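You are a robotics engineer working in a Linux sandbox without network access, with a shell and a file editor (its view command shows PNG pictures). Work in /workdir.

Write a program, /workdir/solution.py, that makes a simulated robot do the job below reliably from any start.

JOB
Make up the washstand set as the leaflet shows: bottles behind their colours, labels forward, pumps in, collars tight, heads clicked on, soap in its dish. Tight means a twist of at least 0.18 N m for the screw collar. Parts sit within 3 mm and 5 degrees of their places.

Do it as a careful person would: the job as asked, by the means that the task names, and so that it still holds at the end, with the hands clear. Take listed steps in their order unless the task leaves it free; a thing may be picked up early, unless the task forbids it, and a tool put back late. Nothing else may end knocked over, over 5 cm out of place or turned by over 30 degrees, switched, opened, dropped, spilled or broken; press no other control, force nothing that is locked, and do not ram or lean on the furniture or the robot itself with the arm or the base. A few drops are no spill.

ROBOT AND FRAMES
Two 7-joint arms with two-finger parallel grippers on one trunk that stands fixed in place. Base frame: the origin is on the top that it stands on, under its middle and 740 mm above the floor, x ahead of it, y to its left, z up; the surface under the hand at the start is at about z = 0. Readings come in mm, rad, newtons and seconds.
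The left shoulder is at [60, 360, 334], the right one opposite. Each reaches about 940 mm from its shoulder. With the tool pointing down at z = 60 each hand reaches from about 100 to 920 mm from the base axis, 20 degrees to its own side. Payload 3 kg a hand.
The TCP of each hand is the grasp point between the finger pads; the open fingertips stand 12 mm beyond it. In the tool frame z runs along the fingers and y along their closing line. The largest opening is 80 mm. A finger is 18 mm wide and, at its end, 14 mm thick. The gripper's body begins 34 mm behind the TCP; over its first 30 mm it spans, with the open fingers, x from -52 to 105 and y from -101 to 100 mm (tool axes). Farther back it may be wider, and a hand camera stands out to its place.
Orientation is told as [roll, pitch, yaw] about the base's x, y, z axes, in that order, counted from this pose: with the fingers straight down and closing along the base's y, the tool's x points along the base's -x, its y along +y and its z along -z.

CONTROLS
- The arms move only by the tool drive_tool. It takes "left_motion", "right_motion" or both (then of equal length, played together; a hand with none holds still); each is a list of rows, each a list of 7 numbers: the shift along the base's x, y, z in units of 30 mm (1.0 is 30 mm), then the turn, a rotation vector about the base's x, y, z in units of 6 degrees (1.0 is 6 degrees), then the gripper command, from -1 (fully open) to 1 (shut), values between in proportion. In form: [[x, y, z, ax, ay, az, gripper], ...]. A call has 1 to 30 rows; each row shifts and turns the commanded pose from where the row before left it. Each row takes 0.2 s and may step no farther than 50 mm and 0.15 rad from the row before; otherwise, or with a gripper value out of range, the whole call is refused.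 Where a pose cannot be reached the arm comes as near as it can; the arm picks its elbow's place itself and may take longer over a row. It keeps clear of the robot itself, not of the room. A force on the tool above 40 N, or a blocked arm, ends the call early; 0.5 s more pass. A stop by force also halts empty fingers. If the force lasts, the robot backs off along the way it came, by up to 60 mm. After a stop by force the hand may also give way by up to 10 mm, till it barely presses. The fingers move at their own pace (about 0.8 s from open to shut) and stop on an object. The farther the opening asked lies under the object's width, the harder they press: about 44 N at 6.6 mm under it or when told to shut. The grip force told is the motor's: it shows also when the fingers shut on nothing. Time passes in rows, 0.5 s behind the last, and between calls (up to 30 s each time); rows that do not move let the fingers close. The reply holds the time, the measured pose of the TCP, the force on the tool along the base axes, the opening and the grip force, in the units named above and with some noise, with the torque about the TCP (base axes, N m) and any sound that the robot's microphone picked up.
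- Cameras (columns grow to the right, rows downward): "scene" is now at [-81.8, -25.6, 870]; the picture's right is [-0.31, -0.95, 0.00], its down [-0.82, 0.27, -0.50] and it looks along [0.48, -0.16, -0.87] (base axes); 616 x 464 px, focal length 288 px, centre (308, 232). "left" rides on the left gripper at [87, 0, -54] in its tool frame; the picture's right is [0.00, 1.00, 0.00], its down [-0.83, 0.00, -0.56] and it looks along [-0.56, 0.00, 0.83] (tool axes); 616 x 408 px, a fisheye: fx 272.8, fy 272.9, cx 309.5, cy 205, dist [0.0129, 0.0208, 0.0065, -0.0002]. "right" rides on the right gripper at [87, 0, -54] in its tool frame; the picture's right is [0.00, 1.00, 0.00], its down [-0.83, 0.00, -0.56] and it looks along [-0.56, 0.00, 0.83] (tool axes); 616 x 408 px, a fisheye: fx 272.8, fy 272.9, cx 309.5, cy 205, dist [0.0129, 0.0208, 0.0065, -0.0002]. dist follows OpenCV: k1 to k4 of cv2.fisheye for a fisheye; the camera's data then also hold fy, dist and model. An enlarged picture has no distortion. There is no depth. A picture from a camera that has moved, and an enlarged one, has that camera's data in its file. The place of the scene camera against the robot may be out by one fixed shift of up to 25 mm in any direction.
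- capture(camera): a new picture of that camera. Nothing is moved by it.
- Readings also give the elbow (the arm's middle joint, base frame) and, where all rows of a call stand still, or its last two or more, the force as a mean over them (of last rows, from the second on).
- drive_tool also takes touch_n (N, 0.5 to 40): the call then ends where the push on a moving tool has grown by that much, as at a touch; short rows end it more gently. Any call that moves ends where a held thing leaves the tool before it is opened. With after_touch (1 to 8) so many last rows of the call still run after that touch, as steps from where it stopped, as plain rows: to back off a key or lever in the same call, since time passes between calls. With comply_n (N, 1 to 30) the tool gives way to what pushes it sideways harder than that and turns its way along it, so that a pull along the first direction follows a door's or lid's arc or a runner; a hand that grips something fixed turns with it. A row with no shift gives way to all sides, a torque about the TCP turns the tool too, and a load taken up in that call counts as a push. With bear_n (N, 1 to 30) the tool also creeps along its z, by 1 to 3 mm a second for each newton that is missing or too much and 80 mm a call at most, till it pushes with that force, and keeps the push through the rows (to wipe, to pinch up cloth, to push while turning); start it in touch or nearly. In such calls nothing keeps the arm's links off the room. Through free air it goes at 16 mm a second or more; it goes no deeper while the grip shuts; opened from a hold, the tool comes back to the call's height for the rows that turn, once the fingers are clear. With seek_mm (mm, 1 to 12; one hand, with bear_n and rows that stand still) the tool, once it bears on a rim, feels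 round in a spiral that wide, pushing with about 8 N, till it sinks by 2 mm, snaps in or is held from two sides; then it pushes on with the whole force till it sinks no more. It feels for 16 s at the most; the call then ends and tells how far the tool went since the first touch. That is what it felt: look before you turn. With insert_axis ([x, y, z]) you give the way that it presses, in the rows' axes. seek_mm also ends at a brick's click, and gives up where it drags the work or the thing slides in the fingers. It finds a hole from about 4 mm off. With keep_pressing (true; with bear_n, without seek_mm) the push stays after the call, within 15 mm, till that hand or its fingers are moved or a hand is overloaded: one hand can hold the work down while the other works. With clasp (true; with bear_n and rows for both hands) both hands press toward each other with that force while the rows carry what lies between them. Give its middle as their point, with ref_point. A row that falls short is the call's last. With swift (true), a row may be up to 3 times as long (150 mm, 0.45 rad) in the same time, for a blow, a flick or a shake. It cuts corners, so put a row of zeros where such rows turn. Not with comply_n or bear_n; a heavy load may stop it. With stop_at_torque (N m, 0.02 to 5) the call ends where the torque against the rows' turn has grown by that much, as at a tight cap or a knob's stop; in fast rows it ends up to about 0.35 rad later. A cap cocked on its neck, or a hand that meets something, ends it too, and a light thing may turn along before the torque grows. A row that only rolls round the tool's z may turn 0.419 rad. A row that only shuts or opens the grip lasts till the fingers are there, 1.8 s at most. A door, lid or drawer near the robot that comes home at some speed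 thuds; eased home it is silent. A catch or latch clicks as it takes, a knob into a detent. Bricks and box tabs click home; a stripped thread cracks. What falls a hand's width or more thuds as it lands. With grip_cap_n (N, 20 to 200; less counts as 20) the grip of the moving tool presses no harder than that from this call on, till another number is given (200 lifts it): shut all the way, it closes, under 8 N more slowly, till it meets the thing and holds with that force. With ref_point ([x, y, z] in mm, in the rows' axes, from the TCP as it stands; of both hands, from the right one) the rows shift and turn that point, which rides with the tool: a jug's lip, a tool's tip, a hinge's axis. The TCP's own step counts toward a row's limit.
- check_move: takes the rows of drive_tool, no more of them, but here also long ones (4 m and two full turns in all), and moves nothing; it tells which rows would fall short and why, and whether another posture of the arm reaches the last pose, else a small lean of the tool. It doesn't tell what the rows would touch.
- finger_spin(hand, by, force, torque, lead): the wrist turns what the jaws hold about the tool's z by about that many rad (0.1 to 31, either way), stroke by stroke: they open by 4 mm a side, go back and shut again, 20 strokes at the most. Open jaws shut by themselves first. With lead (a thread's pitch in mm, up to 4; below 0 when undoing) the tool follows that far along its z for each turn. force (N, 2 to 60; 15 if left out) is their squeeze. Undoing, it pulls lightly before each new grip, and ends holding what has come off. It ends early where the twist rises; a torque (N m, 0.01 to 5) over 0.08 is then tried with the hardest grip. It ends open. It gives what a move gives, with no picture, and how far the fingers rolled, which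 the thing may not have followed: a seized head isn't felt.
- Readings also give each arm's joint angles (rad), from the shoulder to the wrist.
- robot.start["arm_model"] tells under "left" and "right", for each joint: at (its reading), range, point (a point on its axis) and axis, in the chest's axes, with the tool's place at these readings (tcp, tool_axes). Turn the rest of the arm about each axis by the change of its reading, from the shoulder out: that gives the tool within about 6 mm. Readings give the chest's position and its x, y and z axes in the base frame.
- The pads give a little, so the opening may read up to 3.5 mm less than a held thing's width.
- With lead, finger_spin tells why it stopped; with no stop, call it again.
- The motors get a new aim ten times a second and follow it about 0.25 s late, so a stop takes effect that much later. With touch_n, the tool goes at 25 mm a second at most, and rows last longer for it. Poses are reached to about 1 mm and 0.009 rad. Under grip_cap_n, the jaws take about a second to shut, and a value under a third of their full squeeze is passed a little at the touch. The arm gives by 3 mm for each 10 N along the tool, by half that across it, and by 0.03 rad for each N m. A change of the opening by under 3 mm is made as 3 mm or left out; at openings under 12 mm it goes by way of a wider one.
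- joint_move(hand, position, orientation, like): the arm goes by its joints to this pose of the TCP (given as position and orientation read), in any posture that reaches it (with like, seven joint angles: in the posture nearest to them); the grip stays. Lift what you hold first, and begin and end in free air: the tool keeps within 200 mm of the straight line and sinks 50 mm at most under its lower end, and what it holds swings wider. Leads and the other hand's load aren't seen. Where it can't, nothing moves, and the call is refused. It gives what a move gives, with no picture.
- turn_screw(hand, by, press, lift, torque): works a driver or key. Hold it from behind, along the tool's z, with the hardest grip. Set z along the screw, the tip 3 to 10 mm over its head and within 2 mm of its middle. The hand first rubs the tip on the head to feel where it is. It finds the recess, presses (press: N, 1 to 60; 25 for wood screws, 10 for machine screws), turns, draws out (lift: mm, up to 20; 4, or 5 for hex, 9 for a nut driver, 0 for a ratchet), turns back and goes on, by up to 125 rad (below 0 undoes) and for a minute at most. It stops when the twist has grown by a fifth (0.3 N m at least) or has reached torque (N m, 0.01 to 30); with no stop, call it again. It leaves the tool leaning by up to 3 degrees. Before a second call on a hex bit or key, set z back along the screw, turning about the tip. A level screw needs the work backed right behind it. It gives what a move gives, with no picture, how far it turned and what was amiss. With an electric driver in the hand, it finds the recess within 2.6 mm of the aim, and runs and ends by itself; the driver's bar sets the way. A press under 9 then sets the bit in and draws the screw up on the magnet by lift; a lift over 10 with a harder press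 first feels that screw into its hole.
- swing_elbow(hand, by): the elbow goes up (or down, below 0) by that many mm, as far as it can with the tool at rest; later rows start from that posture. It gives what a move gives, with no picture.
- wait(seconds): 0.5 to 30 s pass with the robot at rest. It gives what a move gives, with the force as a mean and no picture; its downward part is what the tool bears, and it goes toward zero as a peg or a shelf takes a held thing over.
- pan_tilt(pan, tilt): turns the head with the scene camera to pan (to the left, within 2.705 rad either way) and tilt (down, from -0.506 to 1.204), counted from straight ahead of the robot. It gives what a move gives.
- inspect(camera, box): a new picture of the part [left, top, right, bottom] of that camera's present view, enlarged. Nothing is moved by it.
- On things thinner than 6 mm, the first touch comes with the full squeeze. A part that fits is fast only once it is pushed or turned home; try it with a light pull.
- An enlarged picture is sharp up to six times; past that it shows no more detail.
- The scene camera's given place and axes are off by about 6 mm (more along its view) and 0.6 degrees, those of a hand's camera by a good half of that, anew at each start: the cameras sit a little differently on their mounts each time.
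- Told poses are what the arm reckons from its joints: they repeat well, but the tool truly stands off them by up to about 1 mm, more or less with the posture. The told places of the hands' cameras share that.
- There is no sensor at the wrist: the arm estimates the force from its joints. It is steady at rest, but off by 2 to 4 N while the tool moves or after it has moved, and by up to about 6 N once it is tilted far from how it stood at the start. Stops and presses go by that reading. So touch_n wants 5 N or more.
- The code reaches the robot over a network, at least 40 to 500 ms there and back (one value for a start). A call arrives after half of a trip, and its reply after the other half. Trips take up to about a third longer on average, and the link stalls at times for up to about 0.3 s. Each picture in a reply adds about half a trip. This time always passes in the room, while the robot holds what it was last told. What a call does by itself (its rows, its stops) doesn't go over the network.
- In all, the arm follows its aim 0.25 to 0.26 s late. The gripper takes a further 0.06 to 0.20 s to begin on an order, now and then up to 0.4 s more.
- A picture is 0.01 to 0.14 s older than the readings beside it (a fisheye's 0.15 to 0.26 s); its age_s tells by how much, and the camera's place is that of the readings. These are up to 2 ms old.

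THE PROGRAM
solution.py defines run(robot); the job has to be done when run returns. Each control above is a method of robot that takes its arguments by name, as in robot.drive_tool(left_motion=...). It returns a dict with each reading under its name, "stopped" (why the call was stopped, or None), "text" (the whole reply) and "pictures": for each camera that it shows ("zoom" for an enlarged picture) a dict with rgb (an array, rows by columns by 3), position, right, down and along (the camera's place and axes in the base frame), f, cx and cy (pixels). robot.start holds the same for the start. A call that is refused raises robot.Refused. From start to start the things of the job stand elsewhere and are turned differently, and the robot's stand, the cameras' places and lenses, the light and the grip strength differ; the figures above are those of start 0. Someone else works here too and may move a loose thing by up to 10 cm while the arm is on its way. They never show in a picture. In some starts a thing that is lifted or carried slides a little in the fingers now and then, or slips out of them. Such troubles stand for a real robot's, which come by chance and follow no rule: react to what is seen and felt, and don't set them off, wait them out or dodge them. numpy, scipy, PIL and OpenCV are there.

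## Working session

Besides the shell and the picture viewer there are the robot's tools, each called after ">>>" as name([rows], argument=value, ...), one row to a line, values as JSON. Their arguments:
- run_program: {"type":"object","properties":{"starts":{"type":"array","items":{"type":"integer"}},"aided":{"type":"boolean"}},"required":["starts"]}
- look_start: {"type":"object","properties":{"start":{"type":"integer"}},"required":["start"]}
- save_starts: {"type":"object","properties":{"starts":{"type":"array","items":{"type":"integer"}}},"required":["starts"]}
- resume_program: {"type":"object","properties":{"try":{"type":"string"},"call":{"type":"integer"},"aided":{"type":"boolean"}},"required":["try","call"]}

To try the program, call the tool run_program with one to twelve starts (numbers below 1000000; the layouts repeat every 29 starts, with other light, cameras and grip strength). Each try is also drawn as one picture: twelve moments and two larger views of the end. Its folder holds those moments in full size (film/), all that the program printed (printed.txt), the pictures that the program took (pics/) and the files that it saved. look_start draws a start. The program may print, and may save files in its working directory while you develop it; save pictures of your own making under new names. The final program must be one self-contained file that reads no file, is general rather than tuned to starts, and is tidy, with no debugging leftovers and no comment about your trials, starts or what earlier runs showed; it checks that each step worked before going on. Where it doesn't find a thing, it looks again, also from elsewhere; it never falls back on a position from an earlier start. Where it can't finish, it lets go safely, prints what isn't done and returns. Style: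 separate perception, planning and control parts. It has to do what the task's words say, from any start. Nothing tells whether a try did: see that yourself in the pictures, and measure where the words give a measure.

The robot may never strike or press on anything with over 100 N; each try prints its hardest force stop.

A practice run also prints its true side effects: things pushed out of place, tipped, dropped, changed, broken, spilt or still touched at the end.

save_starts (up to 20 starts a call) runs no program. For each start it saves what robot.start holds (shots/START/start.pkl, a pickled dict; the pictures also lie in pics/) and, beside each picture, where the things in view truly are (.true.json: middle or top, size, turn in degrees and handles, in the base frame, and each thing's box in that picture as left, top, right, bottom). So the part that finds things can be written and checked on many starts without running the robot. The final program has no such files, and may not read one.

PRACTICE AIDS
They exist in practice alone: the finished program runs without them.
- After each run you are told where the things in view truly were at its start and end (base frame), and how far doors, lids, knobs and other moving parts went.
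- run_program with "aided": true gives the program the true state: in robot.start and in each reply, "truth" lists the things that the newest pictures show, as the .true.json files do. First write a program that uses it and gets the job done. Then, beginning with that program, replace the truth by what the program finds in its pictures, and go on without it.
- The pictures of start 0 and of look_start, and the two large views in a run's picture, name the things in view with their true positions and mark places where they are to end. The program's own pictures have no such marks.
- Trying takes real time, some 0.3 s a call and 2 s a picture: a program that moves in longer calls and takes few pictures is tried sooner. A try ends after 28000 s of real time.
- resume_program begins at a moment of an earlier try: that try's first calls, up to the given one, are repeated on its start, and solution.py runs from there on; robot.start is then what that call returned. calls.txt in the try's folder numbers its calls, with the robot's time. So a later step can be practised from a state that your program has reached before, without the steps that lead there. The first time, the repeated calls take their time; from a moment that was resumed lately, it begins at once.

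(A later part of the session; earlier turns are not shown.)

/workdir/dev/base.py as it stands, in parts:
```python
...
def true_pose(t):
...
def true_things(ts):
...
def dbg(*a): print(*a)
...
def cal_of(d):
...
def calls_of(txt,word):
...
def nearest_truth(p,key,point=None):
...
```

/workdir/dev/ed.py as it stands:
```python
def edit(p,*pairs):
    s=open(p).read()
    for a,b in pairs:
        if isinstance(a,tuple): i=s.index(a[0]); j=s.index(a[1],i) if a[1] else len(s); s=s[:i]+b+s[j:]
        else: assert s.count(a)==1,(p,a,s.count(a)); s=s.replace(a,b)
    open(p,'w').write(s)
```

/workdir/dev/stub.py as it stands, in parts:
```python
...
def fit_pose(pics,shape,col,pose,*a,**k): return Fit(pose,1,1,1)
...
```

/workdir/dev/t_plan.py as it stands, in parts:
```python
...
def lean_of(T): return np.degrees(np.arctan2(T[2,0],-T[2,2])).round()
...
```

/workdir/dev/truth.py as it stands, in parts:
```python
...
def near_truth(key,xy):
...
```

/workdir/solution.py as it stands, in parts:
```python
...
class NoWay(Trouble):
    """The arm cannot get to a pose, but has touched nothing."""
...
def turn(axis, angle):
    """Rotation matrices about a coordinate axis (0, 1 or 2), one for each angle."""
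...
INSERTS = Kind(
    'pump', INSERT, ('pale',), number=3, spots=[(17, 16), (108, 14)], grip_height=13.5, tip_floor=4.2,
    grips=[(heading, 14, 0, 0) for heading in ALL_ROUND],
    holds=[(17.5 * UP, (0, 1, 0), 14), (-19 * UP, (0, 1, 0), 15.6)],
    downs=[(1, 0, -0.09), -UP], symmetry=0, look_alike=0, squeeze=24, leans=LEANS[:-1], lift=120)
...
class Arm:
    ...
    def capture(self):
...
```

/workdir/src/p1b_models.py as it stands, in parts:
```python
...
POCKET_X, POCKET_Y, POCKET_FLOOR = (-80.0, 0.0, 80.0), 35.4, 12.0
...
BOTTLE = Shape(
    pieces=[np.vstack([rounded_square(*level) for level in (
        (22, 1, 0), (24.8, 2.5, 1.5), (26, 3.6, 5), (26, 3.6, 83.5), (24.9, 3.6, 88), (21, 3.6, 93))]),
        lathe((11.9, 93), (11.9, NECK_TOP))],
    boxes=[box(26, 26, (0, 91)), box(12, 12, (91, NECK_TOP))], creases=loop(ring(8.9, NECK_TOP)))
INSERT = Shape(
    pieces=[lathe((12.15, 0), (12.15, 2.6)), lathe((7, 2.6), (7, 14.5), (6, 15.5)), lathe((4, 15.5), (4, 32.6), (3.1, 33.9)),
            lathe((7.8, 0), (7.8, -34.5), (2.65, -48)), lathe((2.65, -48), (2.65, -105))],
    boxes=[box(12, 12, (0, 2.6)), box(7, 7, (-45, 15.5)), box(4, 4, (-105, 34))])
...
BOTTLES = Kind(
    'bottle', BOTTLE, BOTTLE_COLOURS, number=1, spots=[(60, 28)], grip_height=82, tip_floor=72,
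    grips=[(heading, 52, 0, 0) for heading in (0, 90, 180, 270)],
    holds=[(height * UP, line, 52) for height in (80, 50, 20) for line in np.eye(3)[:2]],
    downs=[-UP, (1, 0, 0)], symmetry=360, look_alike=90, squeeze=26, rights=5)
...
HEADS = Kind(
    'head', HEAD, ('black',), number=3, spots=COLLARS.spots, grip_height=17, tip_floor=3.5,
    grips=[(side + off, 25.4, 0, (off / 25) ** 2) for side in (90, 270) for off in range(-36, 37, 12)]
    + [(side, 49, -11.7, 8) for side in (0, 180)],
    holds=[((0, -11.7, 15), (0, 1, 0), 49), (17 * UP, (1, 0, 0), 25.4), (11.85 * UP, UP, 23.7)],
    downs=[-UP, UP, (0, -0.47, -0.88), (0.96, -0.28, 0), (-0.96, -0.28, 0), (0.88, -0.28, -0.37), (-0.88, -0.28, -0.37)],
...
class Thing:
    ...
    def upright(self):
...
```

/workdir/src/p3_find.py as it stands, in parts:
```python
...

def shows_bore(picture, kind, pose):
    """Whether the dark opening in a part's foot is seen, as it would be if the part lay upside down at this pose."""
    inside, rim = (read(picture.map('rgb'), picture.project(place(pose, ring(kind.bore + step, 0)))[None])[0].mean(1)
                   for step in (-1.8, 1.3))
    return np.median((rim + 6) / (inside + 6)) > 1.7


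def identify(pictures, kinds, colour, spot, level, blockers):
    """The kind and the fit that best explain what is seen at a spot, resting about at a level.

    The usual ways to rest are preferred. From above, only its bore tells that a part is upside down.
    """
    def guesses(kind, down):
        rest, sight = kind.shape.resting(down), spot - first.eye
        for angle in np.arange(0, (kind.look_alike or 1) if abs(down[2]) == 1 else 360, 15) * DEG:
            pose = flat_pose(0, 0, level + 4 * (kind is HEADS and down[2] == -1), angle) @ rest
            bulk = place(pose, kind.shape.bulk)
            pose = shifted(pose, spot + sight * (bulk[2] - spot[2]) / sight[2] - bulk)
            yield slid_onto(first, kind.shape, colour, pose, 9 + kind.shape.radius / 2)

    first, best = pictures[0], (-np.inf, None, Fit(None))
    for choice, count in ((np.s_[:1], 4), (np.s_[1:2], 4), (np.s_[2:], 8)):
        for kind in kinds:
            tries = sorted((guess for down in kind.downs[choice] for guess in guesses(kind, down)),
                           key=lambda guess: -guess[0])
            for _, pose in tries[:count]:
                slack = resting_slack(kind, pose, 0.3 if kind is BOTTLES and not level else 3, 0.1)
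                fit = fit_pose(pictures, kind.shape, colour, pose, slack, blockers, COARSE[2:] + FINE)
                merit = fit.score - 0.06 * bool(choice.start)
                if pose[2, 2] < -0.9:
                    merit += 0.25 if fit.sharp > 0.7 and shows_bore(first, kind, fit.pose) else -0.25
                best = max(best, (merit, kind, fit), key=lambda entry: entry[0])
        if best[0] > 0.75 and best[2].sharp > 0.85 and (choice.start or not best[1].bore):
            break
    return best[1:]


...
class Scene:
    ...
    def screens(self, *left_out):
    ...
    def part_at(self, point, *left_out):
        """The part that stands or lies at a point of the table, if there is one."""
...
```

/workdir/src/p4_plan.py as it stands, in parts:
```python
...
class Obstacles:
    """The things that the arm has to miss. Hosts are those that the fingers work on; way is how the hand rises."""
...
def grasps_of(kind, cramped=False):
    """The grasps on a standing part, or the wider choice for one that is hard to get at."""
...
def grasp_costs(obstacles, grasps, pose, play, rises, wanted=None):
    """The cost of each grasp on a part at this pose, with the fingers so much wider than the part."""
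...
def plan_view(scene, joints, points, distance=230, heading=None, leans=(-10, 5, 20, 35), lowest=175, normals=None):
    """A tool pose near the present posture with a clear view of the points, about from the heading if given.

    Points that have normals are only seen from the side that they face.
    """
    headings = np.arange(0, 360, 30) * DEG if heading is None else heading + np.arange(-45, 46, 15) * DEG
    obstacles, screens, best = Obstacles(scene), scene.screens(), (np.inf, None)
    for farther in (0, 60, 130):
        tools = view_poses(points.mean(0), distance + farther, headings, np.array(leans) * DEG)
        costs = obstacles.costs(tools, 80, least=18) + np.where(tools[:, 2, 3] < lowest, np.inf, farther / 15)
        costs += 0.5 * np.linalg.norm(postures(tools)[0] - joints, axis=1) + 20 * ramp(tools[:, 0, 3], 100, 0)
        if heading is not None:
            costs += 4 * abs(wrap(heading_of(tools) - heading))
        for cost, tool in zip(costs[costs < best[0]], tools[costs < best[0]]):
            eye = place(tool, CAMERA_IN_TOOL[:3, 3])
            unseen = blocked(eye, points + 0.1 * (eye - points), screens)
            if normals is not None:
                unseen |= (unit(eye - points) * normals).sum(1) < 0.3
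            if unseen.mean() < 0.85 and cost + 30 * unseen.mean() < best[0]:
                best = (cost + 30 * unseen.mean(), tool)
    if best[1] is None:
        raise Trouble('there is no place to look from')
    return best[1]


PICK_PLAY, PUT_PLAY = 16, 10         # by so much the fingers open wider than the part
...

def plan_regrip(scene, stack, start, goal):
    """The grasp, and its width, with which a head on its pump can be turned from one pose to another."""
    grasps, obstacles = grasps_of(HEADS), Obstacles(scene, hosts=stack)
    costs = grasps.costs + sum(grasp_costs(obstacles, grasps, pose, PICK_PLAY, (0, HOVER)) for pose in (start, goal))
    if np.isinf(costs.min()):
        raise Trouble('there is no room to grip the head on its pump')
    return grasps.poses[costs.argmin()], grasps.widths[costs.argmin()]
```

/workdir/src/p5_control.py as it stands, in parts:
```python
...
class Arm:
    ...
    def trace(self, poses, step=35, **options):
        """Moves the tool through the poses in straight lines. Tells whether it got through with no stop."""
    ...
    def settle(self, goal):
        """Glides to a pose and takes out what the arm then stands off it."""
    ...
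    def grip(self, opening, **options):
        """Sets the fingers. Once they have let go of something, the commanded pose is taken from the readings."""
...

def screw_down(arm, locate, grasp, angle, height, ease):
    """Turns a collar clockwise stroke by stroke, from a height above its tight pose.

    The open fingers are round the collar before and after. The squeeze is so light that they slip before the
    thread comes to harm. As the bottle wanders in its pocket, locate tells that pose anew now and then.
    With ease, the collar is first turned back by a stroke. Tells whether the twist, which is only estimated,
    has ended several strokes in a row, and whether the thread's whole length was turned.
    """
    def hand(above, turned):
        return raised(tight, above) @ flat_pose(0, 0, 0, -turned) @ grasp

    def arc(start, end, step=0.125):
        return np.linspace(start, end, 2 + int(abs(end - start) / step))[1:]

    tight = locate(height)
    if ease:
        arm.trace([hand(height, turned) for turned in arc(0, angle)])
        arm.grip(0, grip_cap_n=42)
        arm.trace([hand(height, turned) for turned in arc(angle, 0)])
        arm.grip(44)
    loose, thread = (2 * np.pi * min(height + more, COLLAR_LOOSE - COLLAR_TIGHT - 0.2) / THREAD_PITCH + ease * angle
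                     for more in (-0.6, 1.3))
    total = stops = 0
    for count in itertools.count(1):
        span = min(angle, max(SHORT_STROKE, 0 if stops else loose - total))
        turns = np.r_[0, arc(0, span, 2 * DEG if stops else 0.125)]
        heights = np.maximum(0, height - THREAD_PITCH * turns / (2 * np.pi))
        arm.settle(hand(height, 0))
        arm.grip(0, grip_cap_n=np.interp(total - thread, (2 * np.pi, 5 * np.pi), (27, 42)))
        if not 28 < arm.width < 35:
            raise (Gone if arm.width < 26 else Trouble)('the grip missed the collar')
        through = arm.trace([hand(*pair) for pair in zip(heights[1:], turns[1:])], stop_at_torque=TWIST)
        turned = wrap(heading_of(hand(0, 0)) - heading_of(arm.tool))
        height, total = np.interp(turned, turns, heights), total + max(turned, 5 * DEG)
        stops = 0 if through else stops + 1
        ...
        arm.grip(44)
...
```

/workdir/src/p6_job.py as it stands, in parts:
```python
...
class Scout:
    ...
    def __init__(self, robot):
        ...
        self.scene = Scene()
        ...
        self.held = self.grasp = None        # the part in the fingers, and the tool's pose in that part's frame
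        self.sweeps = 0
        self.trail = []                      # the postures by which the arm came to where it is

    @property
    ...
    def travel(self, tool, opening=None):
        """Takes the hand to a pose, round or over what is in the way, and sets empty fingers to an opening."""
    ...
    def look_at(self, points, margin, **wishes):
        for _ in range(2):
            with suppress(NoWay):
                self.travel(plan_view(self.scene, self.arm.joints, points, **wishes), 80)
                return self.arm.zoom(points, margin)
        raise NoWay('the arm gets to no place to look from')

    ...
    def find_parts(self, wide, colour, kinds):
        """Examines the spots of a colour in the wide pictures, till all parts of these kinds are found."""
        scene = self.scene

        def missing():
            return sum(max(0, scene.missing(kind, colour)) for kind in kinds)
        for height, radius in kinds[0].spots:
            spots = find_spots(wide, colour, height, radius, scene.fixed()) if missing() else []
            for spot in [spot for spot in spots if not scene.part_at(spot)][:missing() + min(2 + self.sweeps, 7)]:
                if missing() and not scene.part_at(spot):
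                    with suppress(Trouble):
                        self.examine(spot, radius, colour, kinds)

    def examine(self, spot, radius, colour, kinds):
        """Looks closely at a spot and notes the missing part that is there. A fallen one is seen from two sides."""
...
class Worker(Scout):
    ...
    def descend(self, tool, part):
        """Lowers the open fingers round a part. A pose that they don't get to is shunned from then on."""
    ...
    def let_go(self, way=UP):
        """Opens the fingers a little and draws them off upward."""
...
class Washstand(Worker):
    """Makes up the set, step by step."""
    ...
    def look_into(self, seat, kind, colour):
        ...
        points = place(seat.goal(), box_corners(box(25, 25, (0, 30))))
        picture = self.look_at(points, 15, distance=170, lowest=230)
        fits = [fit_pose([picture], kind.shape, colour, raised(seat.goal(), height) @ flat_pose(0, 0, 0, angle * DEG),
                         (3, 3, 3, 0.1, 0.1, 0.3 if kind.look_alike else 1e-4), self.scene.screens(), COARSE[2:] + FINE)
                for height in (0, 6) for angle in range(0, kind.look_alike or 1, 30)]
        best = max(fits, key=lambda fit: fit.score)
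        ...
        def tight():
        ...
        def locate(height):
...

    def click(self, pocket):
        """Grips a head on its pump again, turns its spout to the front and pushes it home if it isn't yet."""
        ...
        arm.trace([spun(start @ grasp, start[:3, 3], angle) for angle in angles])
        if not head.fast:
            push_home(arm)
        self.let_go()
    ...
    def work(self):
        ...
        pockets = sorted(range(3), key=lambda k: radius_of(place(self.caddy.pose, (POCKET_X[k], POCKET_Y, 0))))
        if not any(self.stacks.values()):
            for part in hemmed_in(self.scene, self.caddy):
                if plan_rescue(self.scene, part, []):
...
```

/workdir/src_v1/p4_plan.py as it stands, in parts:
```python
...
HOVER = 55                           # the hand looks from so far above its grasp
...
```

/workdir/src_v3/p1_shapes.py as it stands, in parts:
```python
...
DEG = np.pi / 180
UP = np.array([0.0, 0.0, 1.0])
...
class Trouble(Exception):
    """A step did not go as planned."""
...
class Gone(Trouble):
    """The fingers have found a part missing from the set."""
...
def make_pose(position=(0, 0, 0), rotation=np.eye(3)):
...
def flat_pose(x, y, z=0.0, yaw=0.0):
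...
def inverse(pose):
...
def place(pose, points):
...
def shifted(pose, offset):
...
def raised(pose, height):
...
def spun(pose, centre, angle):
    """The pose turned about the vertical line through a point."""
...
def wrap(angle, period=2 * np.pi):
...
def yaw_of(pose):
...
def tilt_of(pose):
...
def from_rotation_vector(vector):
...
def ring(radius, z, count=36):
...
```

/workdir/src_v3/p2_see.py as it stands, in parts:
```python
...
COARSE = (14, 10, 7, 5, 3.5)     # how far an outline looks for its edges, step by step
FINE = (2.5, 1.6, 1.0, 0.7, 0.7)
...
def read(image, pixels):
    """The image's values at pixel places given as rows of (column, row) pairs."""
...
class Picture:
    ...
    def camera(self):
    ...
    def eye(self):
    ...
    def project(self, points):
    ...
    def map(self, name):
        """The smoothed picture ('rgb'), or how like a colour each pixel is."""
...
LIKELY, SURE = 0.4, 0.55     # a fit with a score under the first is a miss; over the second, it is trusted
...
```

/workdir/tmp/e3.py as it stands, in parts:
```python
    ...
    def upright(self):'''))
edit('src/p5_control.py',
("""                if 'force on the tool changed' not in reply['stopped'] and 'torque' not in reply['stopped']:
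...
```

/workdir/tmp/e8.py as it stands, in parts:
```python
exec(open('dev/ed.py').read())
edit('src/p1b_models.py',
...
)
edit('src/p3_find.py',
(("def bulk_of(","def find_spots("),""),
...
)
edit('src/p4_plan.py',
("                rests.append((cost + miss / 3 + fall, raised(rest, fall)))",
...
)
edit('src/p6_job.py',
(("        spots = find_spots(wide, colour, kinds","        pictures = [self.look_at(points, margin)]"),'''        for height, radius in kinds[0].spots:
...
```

```bash
cd /workdir; cat > tmp/e1.py <<'E'
exec(open('dev/ed.py').read())
edit('src/p5_control.py',
("def screw_down(arm, locate, grasp, angle, height, ease):","def screw_down(arm, tight, locate, grasp, angle, height, ease):"),
("    tight = locate(height)\n    if ease:","    if ease:"),
("        arm.settle(hand(height, 0))\n        arm.grip(0, grip_cap_n=np","        arm.grip(0, grip_cap_n=np"),
("            tight = locate(height)\n","            tight = locate(height)\n            arm.settle(hand(height, 0))\n"))
edit('src/p6_job.py',("screw_down(arm, locate,","screw_down(arm, tight(), locate,"))
E
python3 tmp/e1.py; cat dev/stub.py | head -80
```

```text
"""the job's planning on true layouts, with no pictures and no physics"""
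exec(open('dev/base.py').read())
import traceback
V=os.environ.get('V'); notes=[]
def dbg(*a):
    if V: print(*a)
    if a[0] in('aside','TROUBLE'): notes.append(' '.join(map(str,a if a[0]!='aside' else (a[0],a[1],a[3]))))
    if a[0]=='==' and a[3]>14: notes.append(f'{a[1]} c{a[3]:.0f} l{a[5]} {a[8][:1]}{a[9][:1]}')
dbg_scene=dbg_stroke=dbg_push=lambda *a:None
vs_truth=lambda *a:''
class View:
    def __init__(s,arm): s.eye=place(arm.tool,CAMERA_IN_TOOL[:3,3])
class FakeArm(Arm):
    def __init__(s): s.q=postures(survey_poses(0)[3][None])[0][0]; s.T=s.aim=arm_frames(s.q[None])[0][0]; s.opening=s.w=80; s.reading={'t':0,'text':'snap','right_grip_force':0}; s.next_width=32; s.snaps=0
    tool=property(lambda s:s.T); joints=property(lambda s:s.q); width=property(lambda s:s.w)
    def trace(s,poses,step=35,**o):
        q,st=postures(poses[-1][None])
        if np.isinf(st[0]): notes.append(f'unreach {traceback.extract_stack()[-3].name} {poses[-1][:3,3].round()}')
        else: s.q=q[0]
        s.T=s.aim=poses[-1]; return True
    def grip(s,o,**k): s.opening=o; s.w=o or s.next_width
    def swing(s,q): s.q=q; s.T=s.aim=arm_frames(q[None])[0][0]
    def zoom(s,*a): return View(s)
def fit_pose(pics,shape,col,pose,*a,**k): return Fit(pose,1,1,1)
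def fit_resting(p,part,*a): return Fit(part.pose,1,1,1)
def fit_held(p,part,*a): return Fit(part.pose,1,1,1)
def screw_down(*a,**k): return True,True
def push_home(arm): arm.snaps+=1
def label_signs(pics,b,bl):
    out=np.full(4,np.nan)
    for side in range(4):
        pts,n=side_patch(b,side)
        for p in pics:
            if unit(p.eye-pts.mean(0))@n>0.22 and blocked(p.eye,pts,bl).mean()<0.45: out[side]=float(abs(wrap(yaw_of(b.pose)+side*np.pi/2-b.turned))<0.3) if not b.seated else float(side==0)
    return out
_search=search_route
def search_route(*a):
    t0=time.time(); r=_search(*a); notes.append(f'rrt{"" if r else " FAIL"} {time.time()-t0:.0f}s'); return r
_out=way_out
def way_out(*a):
    t0=time.time(); r=_out(*a); notes.append(f'out{len(r)}/{time.time()-t0:.0f}s'); return r
class Stub(Washstand):
    def __init__(s,k):
        s.arm=FakeArm(); s.scene=Scene(); s.scene.things=true_things(layout(k%29)); s.scene.foot=s.scene.things[-2]; s.held=s.grasp=None; s.sweeps=0; s.stacks={p:[] for p in(0,1,2,'dish')}
        s.scene.add('left hand',PARKED_HAND,make_pose((330,135,700)))
        T={t.name:t for t in s.scene.things}; s.caddy,s.scene.stand=T['caddy'],T['stand']; rng=np.random.default_rng(k); s.colours=[str(c) for c in rng.permutation(BOTTLE_COLOURS)]
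        th=s.scene.things; hull=cv2.convexHull(np.array([t.pose[:2,3] for t in th if t.colour or t.name=='leaflet'],np.float32)); P=TABLE[::4,::4].reshape(-1,2); d=cKDTree(Obstacles(s.scene).all[:,:2]).query(P)[0]
        s.scene.bare=np.array([p for p in P[d>40] if cv2.pointPolygonTest(hull,tuple(map(float,p)),False)>0]); s.first=True; s.rng=rng
        if os.environ.get('FALL'):
            for kind in (BOTTLES,INSERTS,COLLARS,HEADS,SOAPS):
                if kind.name not in os.environ['FALL']: continue
                part=s.scene.loose(kind)[0]; down=np.array(kind.downs[-1 if kind is INSERTS else rng.integers(1,len(kind.downs))],float)
                pts=Obstacles(s.scene,part).all; d=cKDTree(pts[pts[:,2]<300,:2]).query(s.scene.bare)[0]; ok=s.scene.bare[d>=min(d.max(),part.shape.radius+8)]; spot=ok[rng.integers(len(ok))]
                P=flat_pose(0,0,0,rng.uniform(0,6.28))@kind.shape.resting(unit(down)); part.pose=shifted(P,np.r_[spot-place(P,kind.shape.middle)[:2],0]); notes.append(f'[{part.name} t{tilt_of(part.pose)/DEG:.0f} r{radius_of(part.middle):.0f}]')
    def forget(s,*parts): s.last=parts and parts[0]; super().forget(*parts)
    def look_into(s,*a): return None
    def examine(s,spot,radius,colour,kinds):
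        p=s.last; kind=p.kind; down=-p.pose[2,:3]
        to=min([unit(np.array(d,float)) for d in kind.downs]+[unit(down*(1,1,0))]*(kind in(COLLARS,INSERTS,BOTTLES)),key=lambda d:-d@down)
        R=Rotation.align_vectors([-UP],[p.pose[:3,:3]@to])[0].as_matrix(); m=p.middle; P=make_pose(m,R)@shifted(p.pose,-m); q=s.scene.add_part(kind,colour,P); q.pose=raised(P,-q.floor); q.turned=yaw_of(q.pose)
    def survey(s):
        if not s.first: return
        s.first=False
        for b in s.scene.loose(BOTTLES):
            if not b.upright: b.front_known=False; b.turned=0; continue
            b.turned=yaw_of(b.pose); b.pose=b.pose@flat_pose(0,0,0,s.rng.integers(4)*np.pi/2); pics=[s.look_at(b.corners,35)]; s.find_label(b,pics)
            if not b.front_known or len(pics)>3: notes.append(f'label {b.name} {b.front_known} {len(pics)}')
    def take(s,plan):
        s.arm.next_width=plan.width; p0=plan.part.pose; super().take(plan)
    def put_aside(s,seat=None):
        part=s.held; y=yaw_of(part.pose); super().put_aside(seat)
        if part.kind is BOTTLES: part.turned+=yaw_of(part.pose)-s.y0
    def fetch(s,kind,colour,seat):
        s.y0=yaw_of((s.scene.loose(kind,colour)+[s.caddy])[0].pose); return super().fetch(kind,colour,seat)
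    def lower(s,rise,way=UP): s.arm.trace([shifted(s.arm.aim,-rise*way)]); return 0
    def look_at_sides(s,bottles,sides):
        try: return super().look_at_sides(bottles,sides)
        except Trouble:
            if len(bottles)==3: notes.append('no front view')
            raise
```

```bash
cd /workdir; cat > tmp/e1.py <<'E'
exec(open('dev/ed.py').read())
edit('src/p3_find.py',
("def fit_held(",'''def lean_of(pictures, bottle, blockers):
    """How a bottle has moved if it has been tipped and stays wedged in its pocket, or None while it stands upright."""
    foot, fits = place(bottle.pose, 17 * UP), []
    for way in (np.zeros(3), *ring(13 * DEG, 0, 8)):
        pose = make_pose(foot + 20 * np.linalg.norm(way) * UP, from_rotation_vector(way)) @ shifted(bottle.pose, -foot)
        fits.append(fit_pose(pictures, BOTTLE, bottle.colour, pose, (2, 2, 1.5, 0.05, 0.05, 0.03), blockers,
                             COARSE[2:] + FINE[:3], pivot=17 * UP))
    best = max(fits, key=lambda fit: fit.score)
    dbg('lean', bottle.name, round(fits[0].score, 2), round(tilt_of(fits[0].pose) / DEG), round(best.score, 2), round(tilt_of(best.pose) / DEG))
    return best.pose @ inverse(bottle.pose) if best.score > SURE and tilt_of(best.pose) > 6 * DEG else None


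def fit_held('''))
E
python3 tmp/e1.py; cat > tmp/c4.py <<'E'
exec(open('dev/base.py').read())
for d in sys.argv[1:]:
    L,P,txt=cal_of('runs/'+d)
    W=[p for p in P if p.lens.get('model')=='fisheye']
    groups=[[W[0]]]
    for p in W[1:]:
        if p.call-groups[-1][-1].call<8: groups[-1].append(p)
        else: groups.append([p])
    for g in groups[1:4]:
        ts={}
        for p in g:
            for t in p.truth: ts[t['name'],tuple(t['centre'])]=t
        ts=list(ts.values()); th=true_things(ts); cad=[t for t in th if t.name=='caddy'][0]
        for b,t in zip([t for t in th if t.kind is BOTTLES],[t for t in ts if 'bottle' in t['name']]):
            x,y,_=place(inverse(cad.pose),b.middle)
            if abs(x)>100 or abs(y-POCKET_Y)>20: continue
            b.pose=cad.pose@flat_pose(80*round(x/80),POCKET_Y,12)
            own=[o for o in th if o.kind and np.linalg.norm((o.middle-b.middle)[:2])<38]
            t0=time.time(); print(d,g[0].call,len(g),'true tilt',t['tilt'],end=' '); m=lean_of(g,b,[o.screen for o in th if o not in own])
            if m is not None: print('   centre',place(m@b.pose,(0,0,56.5)).round(1),t['centre'],round(time.time()-t0,1))
E
python3 tmp/c4.py 030_start36 030_start38 029_start39 029_start34 029_start30
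```

```text
030_start36 392 6 true tilt 15 lean yellow bottle 0.42 5 0.62 17
   centre [ 418.1 -123.7   71.1] [417.0, -125.0, 73.0] 0.9
030_start36 392 6 true tilt 0 lean green bottle 0.64 3 0.64 3
030_start36 392 6 true tilt 0 lean purple bottle 0.76 3 0.76 3
030_start36 412 8 true tilt 15 lean yellow bottle 0.35 2 0.56 14
   centre [ 417.  -124.7   73.4] [417.0, -125.0, 73.0] 1.3
030_start36 412 8 true tilt 0 lean green bottle 0.44 2 0.44 2
030_start36 412 8 true tilt 0 lean purple bottle 0.75 2 0.75 2
030_start36 459 7 true tilt 15 lean yellow bottle 0.37 2 0.62 16
   centre [ 417.7 -124.2   72.4] [417.0, -125.0, 73.0] 1.1
030_start36 459 7 true tilt 0 lean green bottle 0.55 3 0.55 3
030_start36 459 7 true tilt 0 lean purple bottle 0.7 2 0.7 2
030_start38 416 6 true tilt 0 lean yellow bottle 0.67 3 0.67 3
030_start38 416 6 true tilt 0 lean green bottle 0.39 2 0.47 14
030_start38 416 6 true tilt 0 lean purple bottle 0.58 3 0.58 3
030_start38 477 8 true tilt 0 lean yellow bottle 0.6 2 0.6 2
030_start38 477 8 true tilt 0 lean green bottle 0.46 1 0.46 1
030_start38 477 8 true tilt 0 lean purple bottle 0.57 3 0.57 3
030_start38 514 7 true tilt 0 lean yellow bottle 0.58 0 0.58 0
030_start38 514 7 true tilt 0 lean green bottle 0.5 2 0.5 2
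030_start38 514 7 true tilt 0 lean purple bottle 0.6 4 0.6 4
029_start39 331 7 true tilt 0 lean yellow bottle 0.72 3 0.72 3
029_start39 331 7 true tilt 0 lean green bottle 0.57 1 0.57 1
029_start39 331 7 true tilt 0 lean purple bottle 0.59 3 0.59 3
029_start39 425 8 true tilt 0 lean yellow bottle 0.58 3 0.58 3
029_start39 425 8 true tilt 0 lean green bottle 0.74 3 0.74 3
029_start39 425 8 true tilt 0 lean purple bottle 0.56 4 0.56 4
029_start39 470 7 true tilt 0 lean yellow bottle 0.64 1 0.64 1
029_start39 470 7 true tilt 0 lean green bottle 0.58 2 0.58 2
029_start39 470 7 true tilt 0 lean purple bottle 0.6 4 0.6 4
029_start34 597 8 true tilt 0 lean yellow bottle 0.65 1 0.65 1
029_start34 597 8 true tilt 0 lean green bottle 0.64 2 0.64 2
029_start34 597 8 true tilt 0 lean purple bottle 0.65 2 0.65 2
029_start30 211 6 true tilt 0 lean yellow bottle 0.65 4 0.65 4
029_start30 211 6 true tilt 0 lean green bottle 0.69 2 0.69 2
029_start30 211 6 true tilt 0 lean purple bottle 0.63 2 0.63 2
029_start30 446 8 true tilt 0 lean yellow bottle 0.66 0 0.66 0
029_start30 446 8 true tilt 0 lean green bottle 0.53 1 0.53 1
029_start30 446 8 true tilt 0 lean purple bottle 0.63 4 0.63 4
029_start30 555 7 true tilt 0 lean yellow bottle 0.6 1 0.6 1
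029_start30 555 7 true tilt 0 lean green bottle 0.57 1 0.57 1
029_start30 555 7 true tilt 0 lean purple bottle 0.56 3 0.56 3
```

```bash
cd /workdir; cat > tmp/e1.py <<'E'
exec(open('dev/ed.py').read())
edit('src/p3_find.py',
("def lean_of(pictures, bottle, blockers):","def lean_of(picture, bottle, blockers):"),
("fits.append(fit_pose(pictures, BOTTLE, bottle.colour, pose, (2, 2, 1.5","fits.append(fit_pose([picture], BOTTLE, bottle.colour, pose, (2, 2, 1.5"),
("COARSE[2:] + FINE[:3], pivot=17 * UP))","COARSE[2:] + FINE, pivot=17 * UP))"),
("if best.score > SURE and tilt_of(best.pose) > 6 * DEG else None","if best.certain and tilt_of(best.pose) > 6 * DEG else None"),
(("def shows_bore(","def identify("),'''def brightness(picture, points):
    return read(picture.map('rgb'), picture.project(points)[None])[0].mean(1) + 6


def shows_bore(picture, kind, pose):
    """Whether the dark opening in a part's foot is seen, as it would be if the part lay upside down at this pose."""
    inside, rim = (brightness(picture, place(pose, ring(kind.bore + step, 0))) for step in (-1.8, 1.3))
    return np.median(rim / inside) > 1.7


def shows_stem(picture, pump):
    """Whether the tip of a pump's stem is seen, bright against the black collar under it."""
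    tip, collar = (brightness(picture, place(pump.pose, ring(*circle))) for circle in ((2, 33.9), (12, 5.4)))
    return np.median(tip) > 3 * np.percentile(collar, 30)


'''))
edit('src/p4_plan.py',
(("def plan_regrip(",None),'''def plan_regrip(scene, stack, start, goal):
    """The grasp, and its width, with which the top part of a stack can be led from one pose to another."""
    grasps, obstacles = grasps_of(stack[-1].kind), Obstacles(scene, hosts=stack)
    costs = grasps.costs + sum(grasp_costs(obstacles, grasps, pose, PICK_PLAY, (0, HOVER)) for pose in (start, goal))
    if np.isinf(costs.min()):
        raise Trouble(f'there is no room to grip the {stack[-1].name} in the set')
    return grasps.poses[costs.argmin()], grasps.widths[costs.argmin()]
'''))
edit('src/p6_job.py',
(("    def click(self, pocket):","        if not head.fast:\n            push_home"),'''    def regrip(self, stack, start, goal):
        """Grips the top part of a stack and leads it from one level pose to another."""
        arm, part = self.arm, stack[-1]
        grasp, width = plan_regrip(self.scene, stack, start, goal)
        self.travel(raised(start @ grasp, HOVER), min(80, width + PICK_PLAY))
        self.descend(start @ grasp, part)
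        arm.grip(0, grip_cap_n=part.kind.squeeze)
        if arm.width < width / 2:
            raise Gone(f'the grip missed the {part.name}')
        shift, angle = (goal - start)[:3, 3], wrap(yaw_of(goal) - yaw_of(start))
        arm.trace([shifted(spun(start @ grasp, start[:3, 3], share * angle), share * shift)
                   for share in np.linspace(0, 1, 8)[1:]])

    def straighten(self, stack):
        """Sets a bottle upright by the top of its stack if it has been tipped and stays wedged in its pocket."""
        picture, top = self.look_at(stack[0].corners, 25, lowest=230), stack[-1]
        move = lean_of(picture, stack[0], self.scene.screens(*stack))
        if move is not None:
            goal, grip = flat_pose(*top.pose[:3, 3], yaw_of(top.pose)), place(top.pose, top.kind.grip_height * UP)
            self.regrip(stack, shifted(goal, place(move, grip) - grip), goal)
            self.let_go()

    def click(self, pocket):
        """Grips a head on its pump again, turns its spout to the front and pushes it home if it isn't yet."""
        arm, stack = self.arm, self.stacks[pocket]
        head, snaps = stack[3], arm.snaps
        start, goal = (flat_pose(*head.pose[:3, 3], yaw_of(thing.pose)) for thing in (head, self.caddy))
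        self.regrip(stack, start, goal)
'''),
("""        if not any(self.stacks.values()):
            for part in hemmed_in""","""        for stack in filter(None, map(self.stacks.get, pockets)):
            self.straighten(stack)
        if not any(self.stacks.values()):
            for part in hemmed_in"""),
("""lowest=230)
        fits = [fit_pose([picture], kind.shape""","""lowest=230)
        if kind is HEADS and shows_stem(picture, seat.host):
            return None
        fits = [fit_pose([picture], kind.shape"""),
("""            for spot in [spot for spot in spots if not scene.part_at(spot)][:missing() + min(2 + self.sweeps, 7)]:
                if missing() and not scene.part_at(spot):
                    with suppress(Trouble):
                        self.examine(spot, radius, colour, kinds)
""","""            spots = sorted((spot for spot in spots if not scene.part_at(spot)), key=misses)
            for spot in spots[:missing() + min(2 + self.sweeps, 7)]:
                if missing() and not scene.part_at(spot):
                    with suppress(Trouble):
                        self.examine(spot, radius, colour, kinds)
                    if not scene.part_at(spot):
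                        self.empty_spots.append((colour, spot))
"""),
("""            return sum(max(0, scene.missing(kind, colour)) for kind in kinds)
""","""            return sum(max(0, scene.missing(kind, colour)) for kind in kinds)

        def misses(spot):
            return sum(sought == colour and np.linalg.norm(spot - other) < 25 for sought, other in self.empty_spots)
"""),
('''"""Examines the spots of a colour in the wide pictures, till all parts of these kinds are found."""''',
 '''"""Examines the spots of a colour in the wide pictures, new ones first, till these kinds are all found."""'''),
("""        self.sweeps = 0
""","""        self.sweeps = 0
        self.empty_spots = []                # (colour, spot) for each spot that was examined in vain
"""))
E
python3 tmp/e1.py; cat > tmp/c5.py <<'E'
exec(open('dev/base.py').read())
for d in sys.argv[1:]:
    L,P,txt=cal_of('runs/'+d); out=[]
    calls=calls_of(txt,'in seat head')+calls_of(txt,'check head')
    for p in P:
        if p.call not in calls: continue
        mid=p.eye+p.camera[:3,2]*(p.eye[2]-150)/-p.camera[2,2]
        ins=[t for t in p.truth if 'insert' in t['name']]
        if not ins: continue
        t=nearest_truth(p,'insert',mid); T=true_pose(t); pump=Thing('pump',INSERT,T)
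        head=any('pump head' in h['name'] and np.linalg.norm(np.array(h['centre'][:2])-T[:2,3])<20 and h['centre'][2]>140 for h in p.truth)
        tip, collar = (brightness(p, place(pump.pose, ring(*circle))) for circle in ((2, 33.9), (12, 5.4)))
        out.append(f"{'H' if head else '-'}{np.median(tip)/np.percentile(collar,30):.1f}")
    print(d,*out)
E
python3 tmp/c5.py $(ls runs | grep "^030\|^029")
```

```text
029_start29 H2.1 H1.0 H1.2 H1.1 H1.2 H1.2
029_start30 H2.0 H2.7 -7.6 -5.2 H0.6
029_start31 H1.4 H1.2 H1.3 H1.0 H0.9 H1.1
029_start33 H1.7 H2.8 H1.2 H1.4 H1.3 H1.3
029_start34 H0.8 H0.6 H1.5 H1.1 H1.2 H1.2 H1.2
029_start35 H1.7 H1.2 H1.1 H1.5 H1.2 H1.5 H1.4 H1.3
029_start37 H1.2 H1.4 -6.4 -3.0 -6.6 H0.6 -7.1 H0.9 -5.2 -5.2 -7.1 -6.4 -4.9 -4.7
029_start39 -8.0 H1.3 H1.2 H1.1 H1.2 H1.3 H1.2
029_start41
029_start43
030_start32 H1.0 H0.9 H1.2 H1.1 H1.1 H1.3
030_start36
030_start38 H2.2 -2.3 H1.0 -5.5 -5.1 -5.9 -5.8 -6.3 -6.4 -5.4 -6.0 -5.9 -6.6 -6.1 -6.2 -6.3 -4.7 -6.0 -6.0
030_start40 H1.2 H1.1 H1.2 H1.3 H1.2 H1.2
030_start42 H1.1 H1.1 H1.1 H1.1 H1.1 H1.1
030_start44 H1.0 H1.3 H1.2 H1.2 H1.4 H1.0
030_start45 H0.9 H1.7 H1.5 H1.2 H1.2 H1.3
030_start46 H1.1 H1.4 H1.4 H1.0 H1.0 H1.1
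030_start47 H2.3 H1.7 H1.4 H1.2 H1.3 H1.4
030_start48 H2.5 H1.8 H3.1 H1.1 H1.1 H1.0
030_start63 H0.9 H1.3 H1.0 H1.1 H1.1 H1.0
030_start72 H3.4 H4.3 H2.3 H1.5 H1.4 H1.4
```

```bash
cd /workdir; cat > tmp/e1.py <<'E'
exec(open('dev/ed.py').read())
edit('src/p3_find.py',("> 3 * np.percentile(collar, 30)","> 4.5 * np.percentile(collar, 30)"))
edit('src/p4_plan.py',("raise Trouble('there is no place to look from')","raise NoWay('there is no place to look from')"))
edit('src/p6_job.py',("""            self.straighten(stack)
""","""            with suppress(NoWay):
                self.straighten(stack)
"""))
E
python3 tmp/e1.py; cat > dev/z6.py <<'E'
# recovery test: a bottle is tipped in its pocket after a step, and the job has to go on by itself
_job=run
def run(robot):
    rng=np.random.default_rng(int(abs(robot.start['left_position'][0])*10))
    todo={'collar','head'} if rng.random()<0.5 else {'collar','pump'}
    install,tighten=Washstand.install,Washstand.tighten
    def tip(w,pocket):
        st=w.stacks[pocket]; top=st[-1]
        if top.kind.name in todo:
            todo.discard(top.kind.name); start=flat_pose(*top.pose[:3,3],yaw_of(top.pose))
            d=w.caddy.pose[:3,:3]@turn(2,rng.choice([90,270,240,60])*DEG)[:,0]
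            try: w.regrip(st,start,shifted(start,d*start[2,3]*0.24+4*UP))
            except Trouble as e: dbg('tip',e)
            w.let_go(); w.arm.capture(); dbg('TIPPED',top.name,near_truth('bottle',start[:2,3])['tilt'])
            raise Trouble('test')
    def inst(w,kind,pocket):
        install(w,kind,pocket)
        if kind in(INSERTS,HEADS): tip(w,pocket)
    def tight(w,pocket): tighten(w,pocket); tip(w,pocket)
    Washstand.install,Washstand.tighten=inst,tight
    try: _job(robot)
    finally: Washstand.install,Washstand.tighten=install,tighten
E
python3 dev/build.py dev/truth.py dev/z6.py && python3 -c "import ast;ast.parse(open('solution.py').read())"; python3 dev/stub.py 3 | cut -c1-200
```

```text
2586 lines
3 34s 66 yellow bottle c17 l10 ; green bottle c18 l10 ; out15/1s; out9/0s; out16/1s; out14/1s; out14/1s; out6/1s; rrt 0s; out7/1s; out13/1s; out11/1s; out5/1s
```

>>> run_program(starts=[36,58,61], aided=true)

```text
start 36: the program ran to its end; ended at 1181 s after 694 calls; force stops 0; side effects: none; picture: runs/031_start36/film.png
truly, at the start (base frame, mm): cement caddy middle [341.0, -159.0, 18.0], turned -139.0 degrees; yellow pump bottle middle [273.0, 32.0, 57.0], turned -23.0 degrees; pump insert middle [572.0, -248.0, 89.0], turned -52.0 degrees; green pump bottle middle [68.0, -128.0, 57.0], turned -15.0 degrees; pump insert middle [609.0, -295.0, 89.0], turned -52.0 degrees; purple pump bottle middle [217.0, -80.0, 57.0], turned -44.0 degrees; pump insert middle [646.0, -342.0, 89.0], turned -52.0 degrees; pink soap cake middle [419.0, -320.0, 12.0], turned 55.0 degrees; screw collar middle [379.0, -412.0, 9.0], turned -44.0 degrees; pump head middle [534.0, -399.0, 20.0], turned 135.0 degrees; screw collar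 middle [479.0, -355.0, 9.0], turned -6.0 degrees; pump head middle [577.0, -443.0, 20.0], turned 135.0 degrees; screw collar middle [415.0, -525.0, 9.0], turned -53.0 degrees; pump head middle [621.0, -487.0, 20.0], turned 135.0 degrees; washstand set leaflet middle [588.0, 50.0, 133.0], turned -41.0 degrees; pump stand middle [609.0, -295.0, 62.0], turned -52.0 degrees
truly, at the end (base frame, mm): cement caddy middle [341.0, -159.0, 18.0], turned -139.0 degrees; yellow pump bottle middle [424.0, -132.0, 69.0], turned -140.0 degrees; pump insert middle [363.0, -185.0, 89.0], turned -64.0 degrees; green pump bottle middle [363.0, -185.0, 69.0], turned -139.0 degrees; pump insert middle [424.0, -132.0, 89.0], turned 162.0 degrees; purple pump bottle middle [304.0, -238.0, 69.0], turned -139.0 degrees; pump insert middle [304.0, -238.0, 89.0], turned -23.0 degrees; pink soap cake middle [311.0, -126.0, 24.0], turned -138.0 degrees; screw collar middle [304.0, -238.0, 121.0], turned 163.0 degrees; pump head middle [355.0, -176.0, 159.0], turned -139.0 degrees; screw collar middle [424.0, -132.0, 121.0], turned -109.0 degrees; pump head middle [416.0, -123.0, 159.0], turned -139.0 degrees; screw collar middle [363.0, -185.0, 121.0], turned 68.0 degrees; pump head middle [296.0, -229.0, 159.0], turned -140.0 degrees; washstand set leaflet middle [588.0, 50.0, 133.0], turned -41.0 degrees; pump stand middle [609.0, -295.0, 62.0], turned -52.0 degrees
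Mishap: test.
Mishap: test.
The washstand set is made up.
calls 694 pictures 118 cpu 98

start 58: the program ran to its end; ended at 1519 s after 985 calls; force stops 0; side effects: none; picture: runs/031_start58/film.png
truly, at the start (base frame, mm): cement caddy middle [432.0, -274.0, 18.0], turned 50.0 degrees; yellow pump bottle middle [255.0, 68.0, 57.0], turned 28.0 degrees; pump insert middle [614.0, -295.0, 89.0], turned -46.0 degrees; green pump bottle middle [140.0, 29.0, 57.0], turned -28.0 degrees; pump insert middle [656.0, -338.0, 89.0], turned -46.0 degrees; purple pump bottle middle [329.0, -16.0, 57.0], turned -161.0 degrees; pump insert middle [698.0, -381.0, 89.0], turned -46.0 degrees; pink soap cake middle [115.0, -130.0, 12.0], turned 127.0 degrees; screw collar middle [402.0, -482.0, 9.0], turned -61.0 degrees; pump head middle [535.0, -356.0, 20.0], turned 24.0 degrees; screw collar middle [458.0, -516.0, 9.0], turned -18.0 degrees; pump head middle [583.0, -405.0, 20.0], turned 138.0 degrees; screw collar middle [487.0, -596.0, 9.0], turned -19.0 degrees; pump head middle [629.0, -447.0, 20.0], turned 138.0 degrees; washstand set leaflet middle [560.0, 8.0, 133.0], turned -51.0 degrees; pump stand middle [656.0, -338.0, 62.0], turned -46.0 degrees
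truly, at the end (base frame, mm): cement caddy middle [432.0, -274.0, 18.0], turned 50.0 degrees; yellow pump bottle middle [362.0, -320.0, 73.0], turned 50.0 degrees; pump insert middle [456.0, -189.0, 90.0], turned 95.0 degrees; green pump bottle middle [405.0, -252.0, 69.0], turned 50.0 degrees; pump insert middle [405.0, -251.0, 90.0], turned -99.0 degrees; purple pump bottle middle [456.0, -190.0, 69.0], turned 51.0 degrees; pump insert middle [368.0, -325.0, 93.0], turned 39.0 degrees; pink soap cake middle [115.0, -130.0, 12.0], turned 127.0 degrees; screw collar middle [402.0, -482.0, 9.0], turned -61.0 degrees; pump head middle [535.0, -356.0, 20.0], turned 24.0 degrees; screw collar middle [265.0, -7.0, 9.0], turned 15.0 degrees; pump head middle [583.0, -405.0, 20.0], turned 138.0 degrees; screw collar middle [521.0, -538.0, 9.0], turned 72.0 degrees; pump head middle [629.0, -447.0, 20.0], turned 138.0 degrees; peg board middle [575.0, -414.0, 8.0], turned -42.0 degrees; pump stand middle [656.0, -338.0, 62.0], turned -46.0 degrees
Mishap: test.
Mishap: the pump is not where it was.
Mishap: the pump is not where it was.
Mishap: the pump is not where it was.
Mishap: the pump is not where it was.
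Mishap: the pump is not where it was.
Mishap: the pump is not where it was.
Mishap: the pump is not where it was.
Mishap: the pump is not where it was.
Mishap: the pump is not where it was.
Mishap: the pump is not where it was.
Mishap: the pump is not where it was.
Mishap: the collar does not go into its place.
Mishap: the pump is not where it was.
Mishap: the pump is not where it was.
Mishap: the pump is not where it was.
Not done: collar (yellow), head (yellow), collar (green), head (green), collar (purple), head (purple), soap
calls 985 pictures 254 cpu 125

start 61: the program ran to its end; ended at 1372 s after 827 calls; force stops 0; side effects: none; picture: runs/031_start61/film.png
truly, at the start (base frame, mm): cement caddy middle [284.0, -171.0, 18.0], turned 164.0 degrees; yellow pump bottle middle [204.0, 154.0, 57.0], turned -43.0 degrees; pump insert middle [527.0, -245.0, 89.0], turned -32.0 degrees; green pump bottle middle [103.0, 84.0, 57.0], turned -64.0 degrees; pump insert middle [579.0, -276.0, 89.0], turned -32.0 degrees; purple pump bottle middle [302.0, 74.0, 57.0], turned 15.0 degrees; pump insert middle [630.0, -308.0, 89.0], turned -32.0 degrees; pink soap cake middle [396.0, -26.0, 12.0], turned 147.0 degrees; screw collar middle [375.0, -393.0, 9.0], turned -28.0 degrees; pump head middle [441.0, -300.0, 20.0], turned 134.0 degrees; screw collar middle [340.0, -472.0, 9.0], turned -48.0 degrees; pump head middle [484.0, -344.0, 20.0], turned 134.0 degrees; screw collar middle [435.0, -438.0, 9.0], turned -102.0 degrees; pump head middle [531.0, -396.0, 20.0], turned -35.0 degrees; washstand set leaflet middle [527.0, 77.0, 133.0], turned -48.0 degrees; peg board middle [476.0, -353.0, 8.0], turned -46.0 degrees
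truly, at the end (base frame, mm): cement caddy middle [284.0, -171.0, 18.0], turned 164.0 degrees; yellow pump bottle middle [352.0, -226.0, 69.0], turned 164.0 degrees; pump insert middle [352.0, -227.0, 89.0], turned -37.0 degrees; green pump bottle middle [275.0, -205.0, 69.0], turned 164.0 degrees; pump insert middle [275.0, -204.0, 89.0], turned -1.0 degrees; purple pump bottle middle [199.0, -183.0, 69.0], turned 164.0 degrees; pump insert middle [199.0, -183.0, 89.0], turned 0.0 degrees; pink soap cake middle [295.0, -128.0, 24.0], turned -16.0 degrees; screw collar middle [275.0, -205.0, 121.0], turned -131.0 degrees; pump head middle [355.0, -215.0, 159.0], turned 165.0 degrees; screw collar middle [199.0, -183.0, 121.0], turned -35.0 degrees; pump head middle [278.0, -193.0, 159.0], turned 165.0 degrees; screw collar middle [352.0, -226.0, 121.0], turned 112.0 degrees; pump head middle [202.0, -172.0, 159.0], turned 165.0 degrees; washstand set leaflet middle [527.0, 77.0, 133.0], turned -48.0 degrees; peg board middle [476.0, -352.0, 8.0], turned -46.0 degrees
Mishap: test.
Mishap: the pump is not where it was.
Mishap: test.
The washstand set is made up.
calls 827 pictures 138 cpu 71
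```

```bash
cd /workdir; for s in 36 58 61; do echo == $s; grep "TIPPED\|lean [a-z]* bottle\|TROUBLE\|tip " runs/031_start$s/dbg.txt | cut -c1-100 | head -22; done; grep -h "locate" runs/031_start36/dbg.txt runs/031_start61/dbg.txt | sed 's/  */ /g' | head -30
```

```text
== 36
[319] TIPPED collar 0
[319] TROUBLE test
[336] lean purple bottle 0.33 3 0.37 8
[338] lean green bottle 0.72 3 0.72 3
[340] lean yellow bottle 0.67 3 0.67 3
[585] TIPPED head 0
[585] TROUBLE test
[606] lean purple bottle 0.6 1 0.6 1
[608] lean green bottle 0.56 4 0.56 4
[610] lean yellow bottle 0.47 3 0.47 3
== 58
[157] TIPPED pump 16
[157] TROUBLE test
[178] lean yellow bottle 0.3 2 0.56 14
[180] lean green bottle 0.93 0 0.93 0
[182] lean purple bottle 0.93 0 0.93 0
[229] TROUBLE the pump is not where it was
[262] lean yellow bottle 0.31 2 0.59 14
[264] lean green bottle 0.73 4 0.73 4
[266] lean purple bottle 0.67 3 0.67 3
[280] TROUBLE the pump is not where it was
[312] lean yellow bottle 0.28 2 0.57 14
[314] lean green bottle 0.71 4 0.71 4
[316] lean purple bottle 0.72 3 0.72 3
[329] TROUBLE the pump is not where it was
[362] lean yellow bottle 0.32 2 0.55 14
[364] lean green bottle 0.7 4 0.7 4
[366] lean purple bottle 0.71 3 0.71 3
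[380] TROUBLE the pump is not where it was
[415] lean yellow bottle 0.3 2 0.59 14
[417] lean green bottle 0.7 4 0.7 4
[419] lean purple bottle 0.72 3 0.72 3
[432] TROUBLE the pump is not where it was
== 61
[159] TIPPED pump 16
[159] TROUBLE test
[176] lean purple bottle 0.35 3 0.81 16
[178] lean green bottle 0.97 0 0.97 0
[180] lean yellow bottle 0.97 1 0.97 1
[228] TROUBLE the pump is not where it was
[259] lean purple bottle 0.32 2 0.88 14
[269] lean green bottle 0.68 3 0.68 3
[271] lean yellow bottle 0.75 1 0.75 1
[469] TIPPED collar 0
[469] TROUBLE test
[490] lean purple bottle 0.86 3 0.86 3
[492] lean green bottle 0.84 5 0.84 5
[494] lean yellow bottle 0.85 2 0.85 2
[212] locate 0.86 0.99 0.67 [2.8 1.67 0.14] |err [2. 2. 0.4] tilt 0.9/0
[222] locate 0.87 1.0 0.69 [-0.13 1.49 -0.28] |err [ 1.9 1.4 -0.5] tilt 0.4/0
[233] locate 0.85 1.0 0.63 [0.14 0.14 0.17] |err [2.1 1.4 0.5] tilt 1.0/0
[244] locate 0.84 1.0 0.68 [0.13 0.92 0.04] |err [ 2.2 2.1 -0.1] tilt 1.1/0
[255] locate 0.83 1.0 0.57 [-0.22 -0.56 0.16] |err [1. 2.4 1. ] tilt 1.1/0
[266] locate 0.77 0.92 0.63 [0.41 0.22 0.48] |err [2.4 2.4 0.8] tilt 1.4/0
[277] locate 0.83 1.0 0.56 [-0.86 -0.53 0.29] |err [1.6 1.7 0.5] tilt 1.0/0
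[287] locate 0.82 1.0 0.63 [0.39 0.39 0.16] |err [2. 1.9 0.4] tilt 1.1/0
[298] locate 0.8 0.96 0.63 [ 0.33 -0. 0.21] |err [1.4 1.8 0.4] tilt 0.8/0
[372] locate 0.95 1.0 0.7 [-0.1 -1.26 0.22] |err [-0.6 0.4 1. ] tilt 0.5/0
[383] locate 0.98 1.0 0.69 [-0.15 -0.2 0.21] |err [-0.9 -0.9 0.5] tilt 0.6/0
[393] locate 0.94 0.98 0.66 [0.1 0.13 0.33] |err [-0.8 0.2 0.7] tilt 0.2/0
[404] locate 0.99 1.0 0.7 [-0.45 -0.78 0.08] |err [-1.3 -0.6 0.5] tilt 0.3/0
[414] locate 0.96 0.95 0.6 [0.47 0.54 0.31] |err [-0.9 -0. 0.9] tilt 0.3/0
[424] locate 0.97 0.99 0.62 [-0.11 0.48 0.39] |err [-1. 0.4 0.6] tilt 0.2/0
[465] locate 0.93 0.95 0.74 [-3.5 -2.41 1.23] |err [-2. 0.4 1. ] tilt 0.2/0
[476] locate 0.94 0.95 0.68 [-0.22 -0.06 1.32] |err [-1.3 0.4 0.3] tilt 0.4/0
[486] locate 0.95 0.99 0.62 [-1.14 0.6 1.27] |err [-1.4 1. 0.3] tilt 0.1/0
[497] locate 0.91 0.99 0.6 [ 1.14 -0.65 1.21] |err [-1.4 1.3 0.3] tilt 0.4/0
[508] locate 0.92 0.92 0.58 [0.18 0.4 1.27] |err [-1.2 0.7 0.8] tilt 0.2/0
[519] locate 0.88 0.87 0.62 [ 0.13 -0.39 0.89] |err [-1.1 0.4 0.1] tilt 0.3/0
[530] locate 0.9 0.96 0.59 [-0.16 0.19 0.56] |err [-1.3 0.6 0.8] tilt 0.5/0
[540] locate 0.85 0.86 0.61 [0.28 0.02 0.41] |err [-1.1 0.6 0.6] tilt 0.3/0
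[304] locate 0.84 0.79 0.83 [ 0.17 -1.17 5.15] |err [-0.1 -1.6 0.1] tilt 1.4/16
[315] locate 0.81 0.73 0.81 [-0.36 0.88 4.42] |err [-0.4 0.4 -1.3] tilt 0.7/13
[325] locate 0.87 0.95 0.7 [ 0.01 -1.37 2.34] |err [-0.4 0. 0.9] tilt 0.2/0
[335] locate 0.83 0.89 0.69 [1.26 0.06 2.47] |err [-0.3 -0.9 0.3] tilt 0.6/0
[345] locate 0.85 0.92 0.6 [-0.24 0.17 2.17] |err [-0.5 -0.7 0.2] tilt 0.7/0
[356] locate 0.83 0.89 0.67 [ 0.05 -0.43 2.19] |err [-0.5 -1. 0.6] tilt 0.8/0
[366] locate 0.82 0.89 0.61 [-0.11 0.19 2.11] |err [-0.7 -0.7 -0.3] tilt 0.6/0
```

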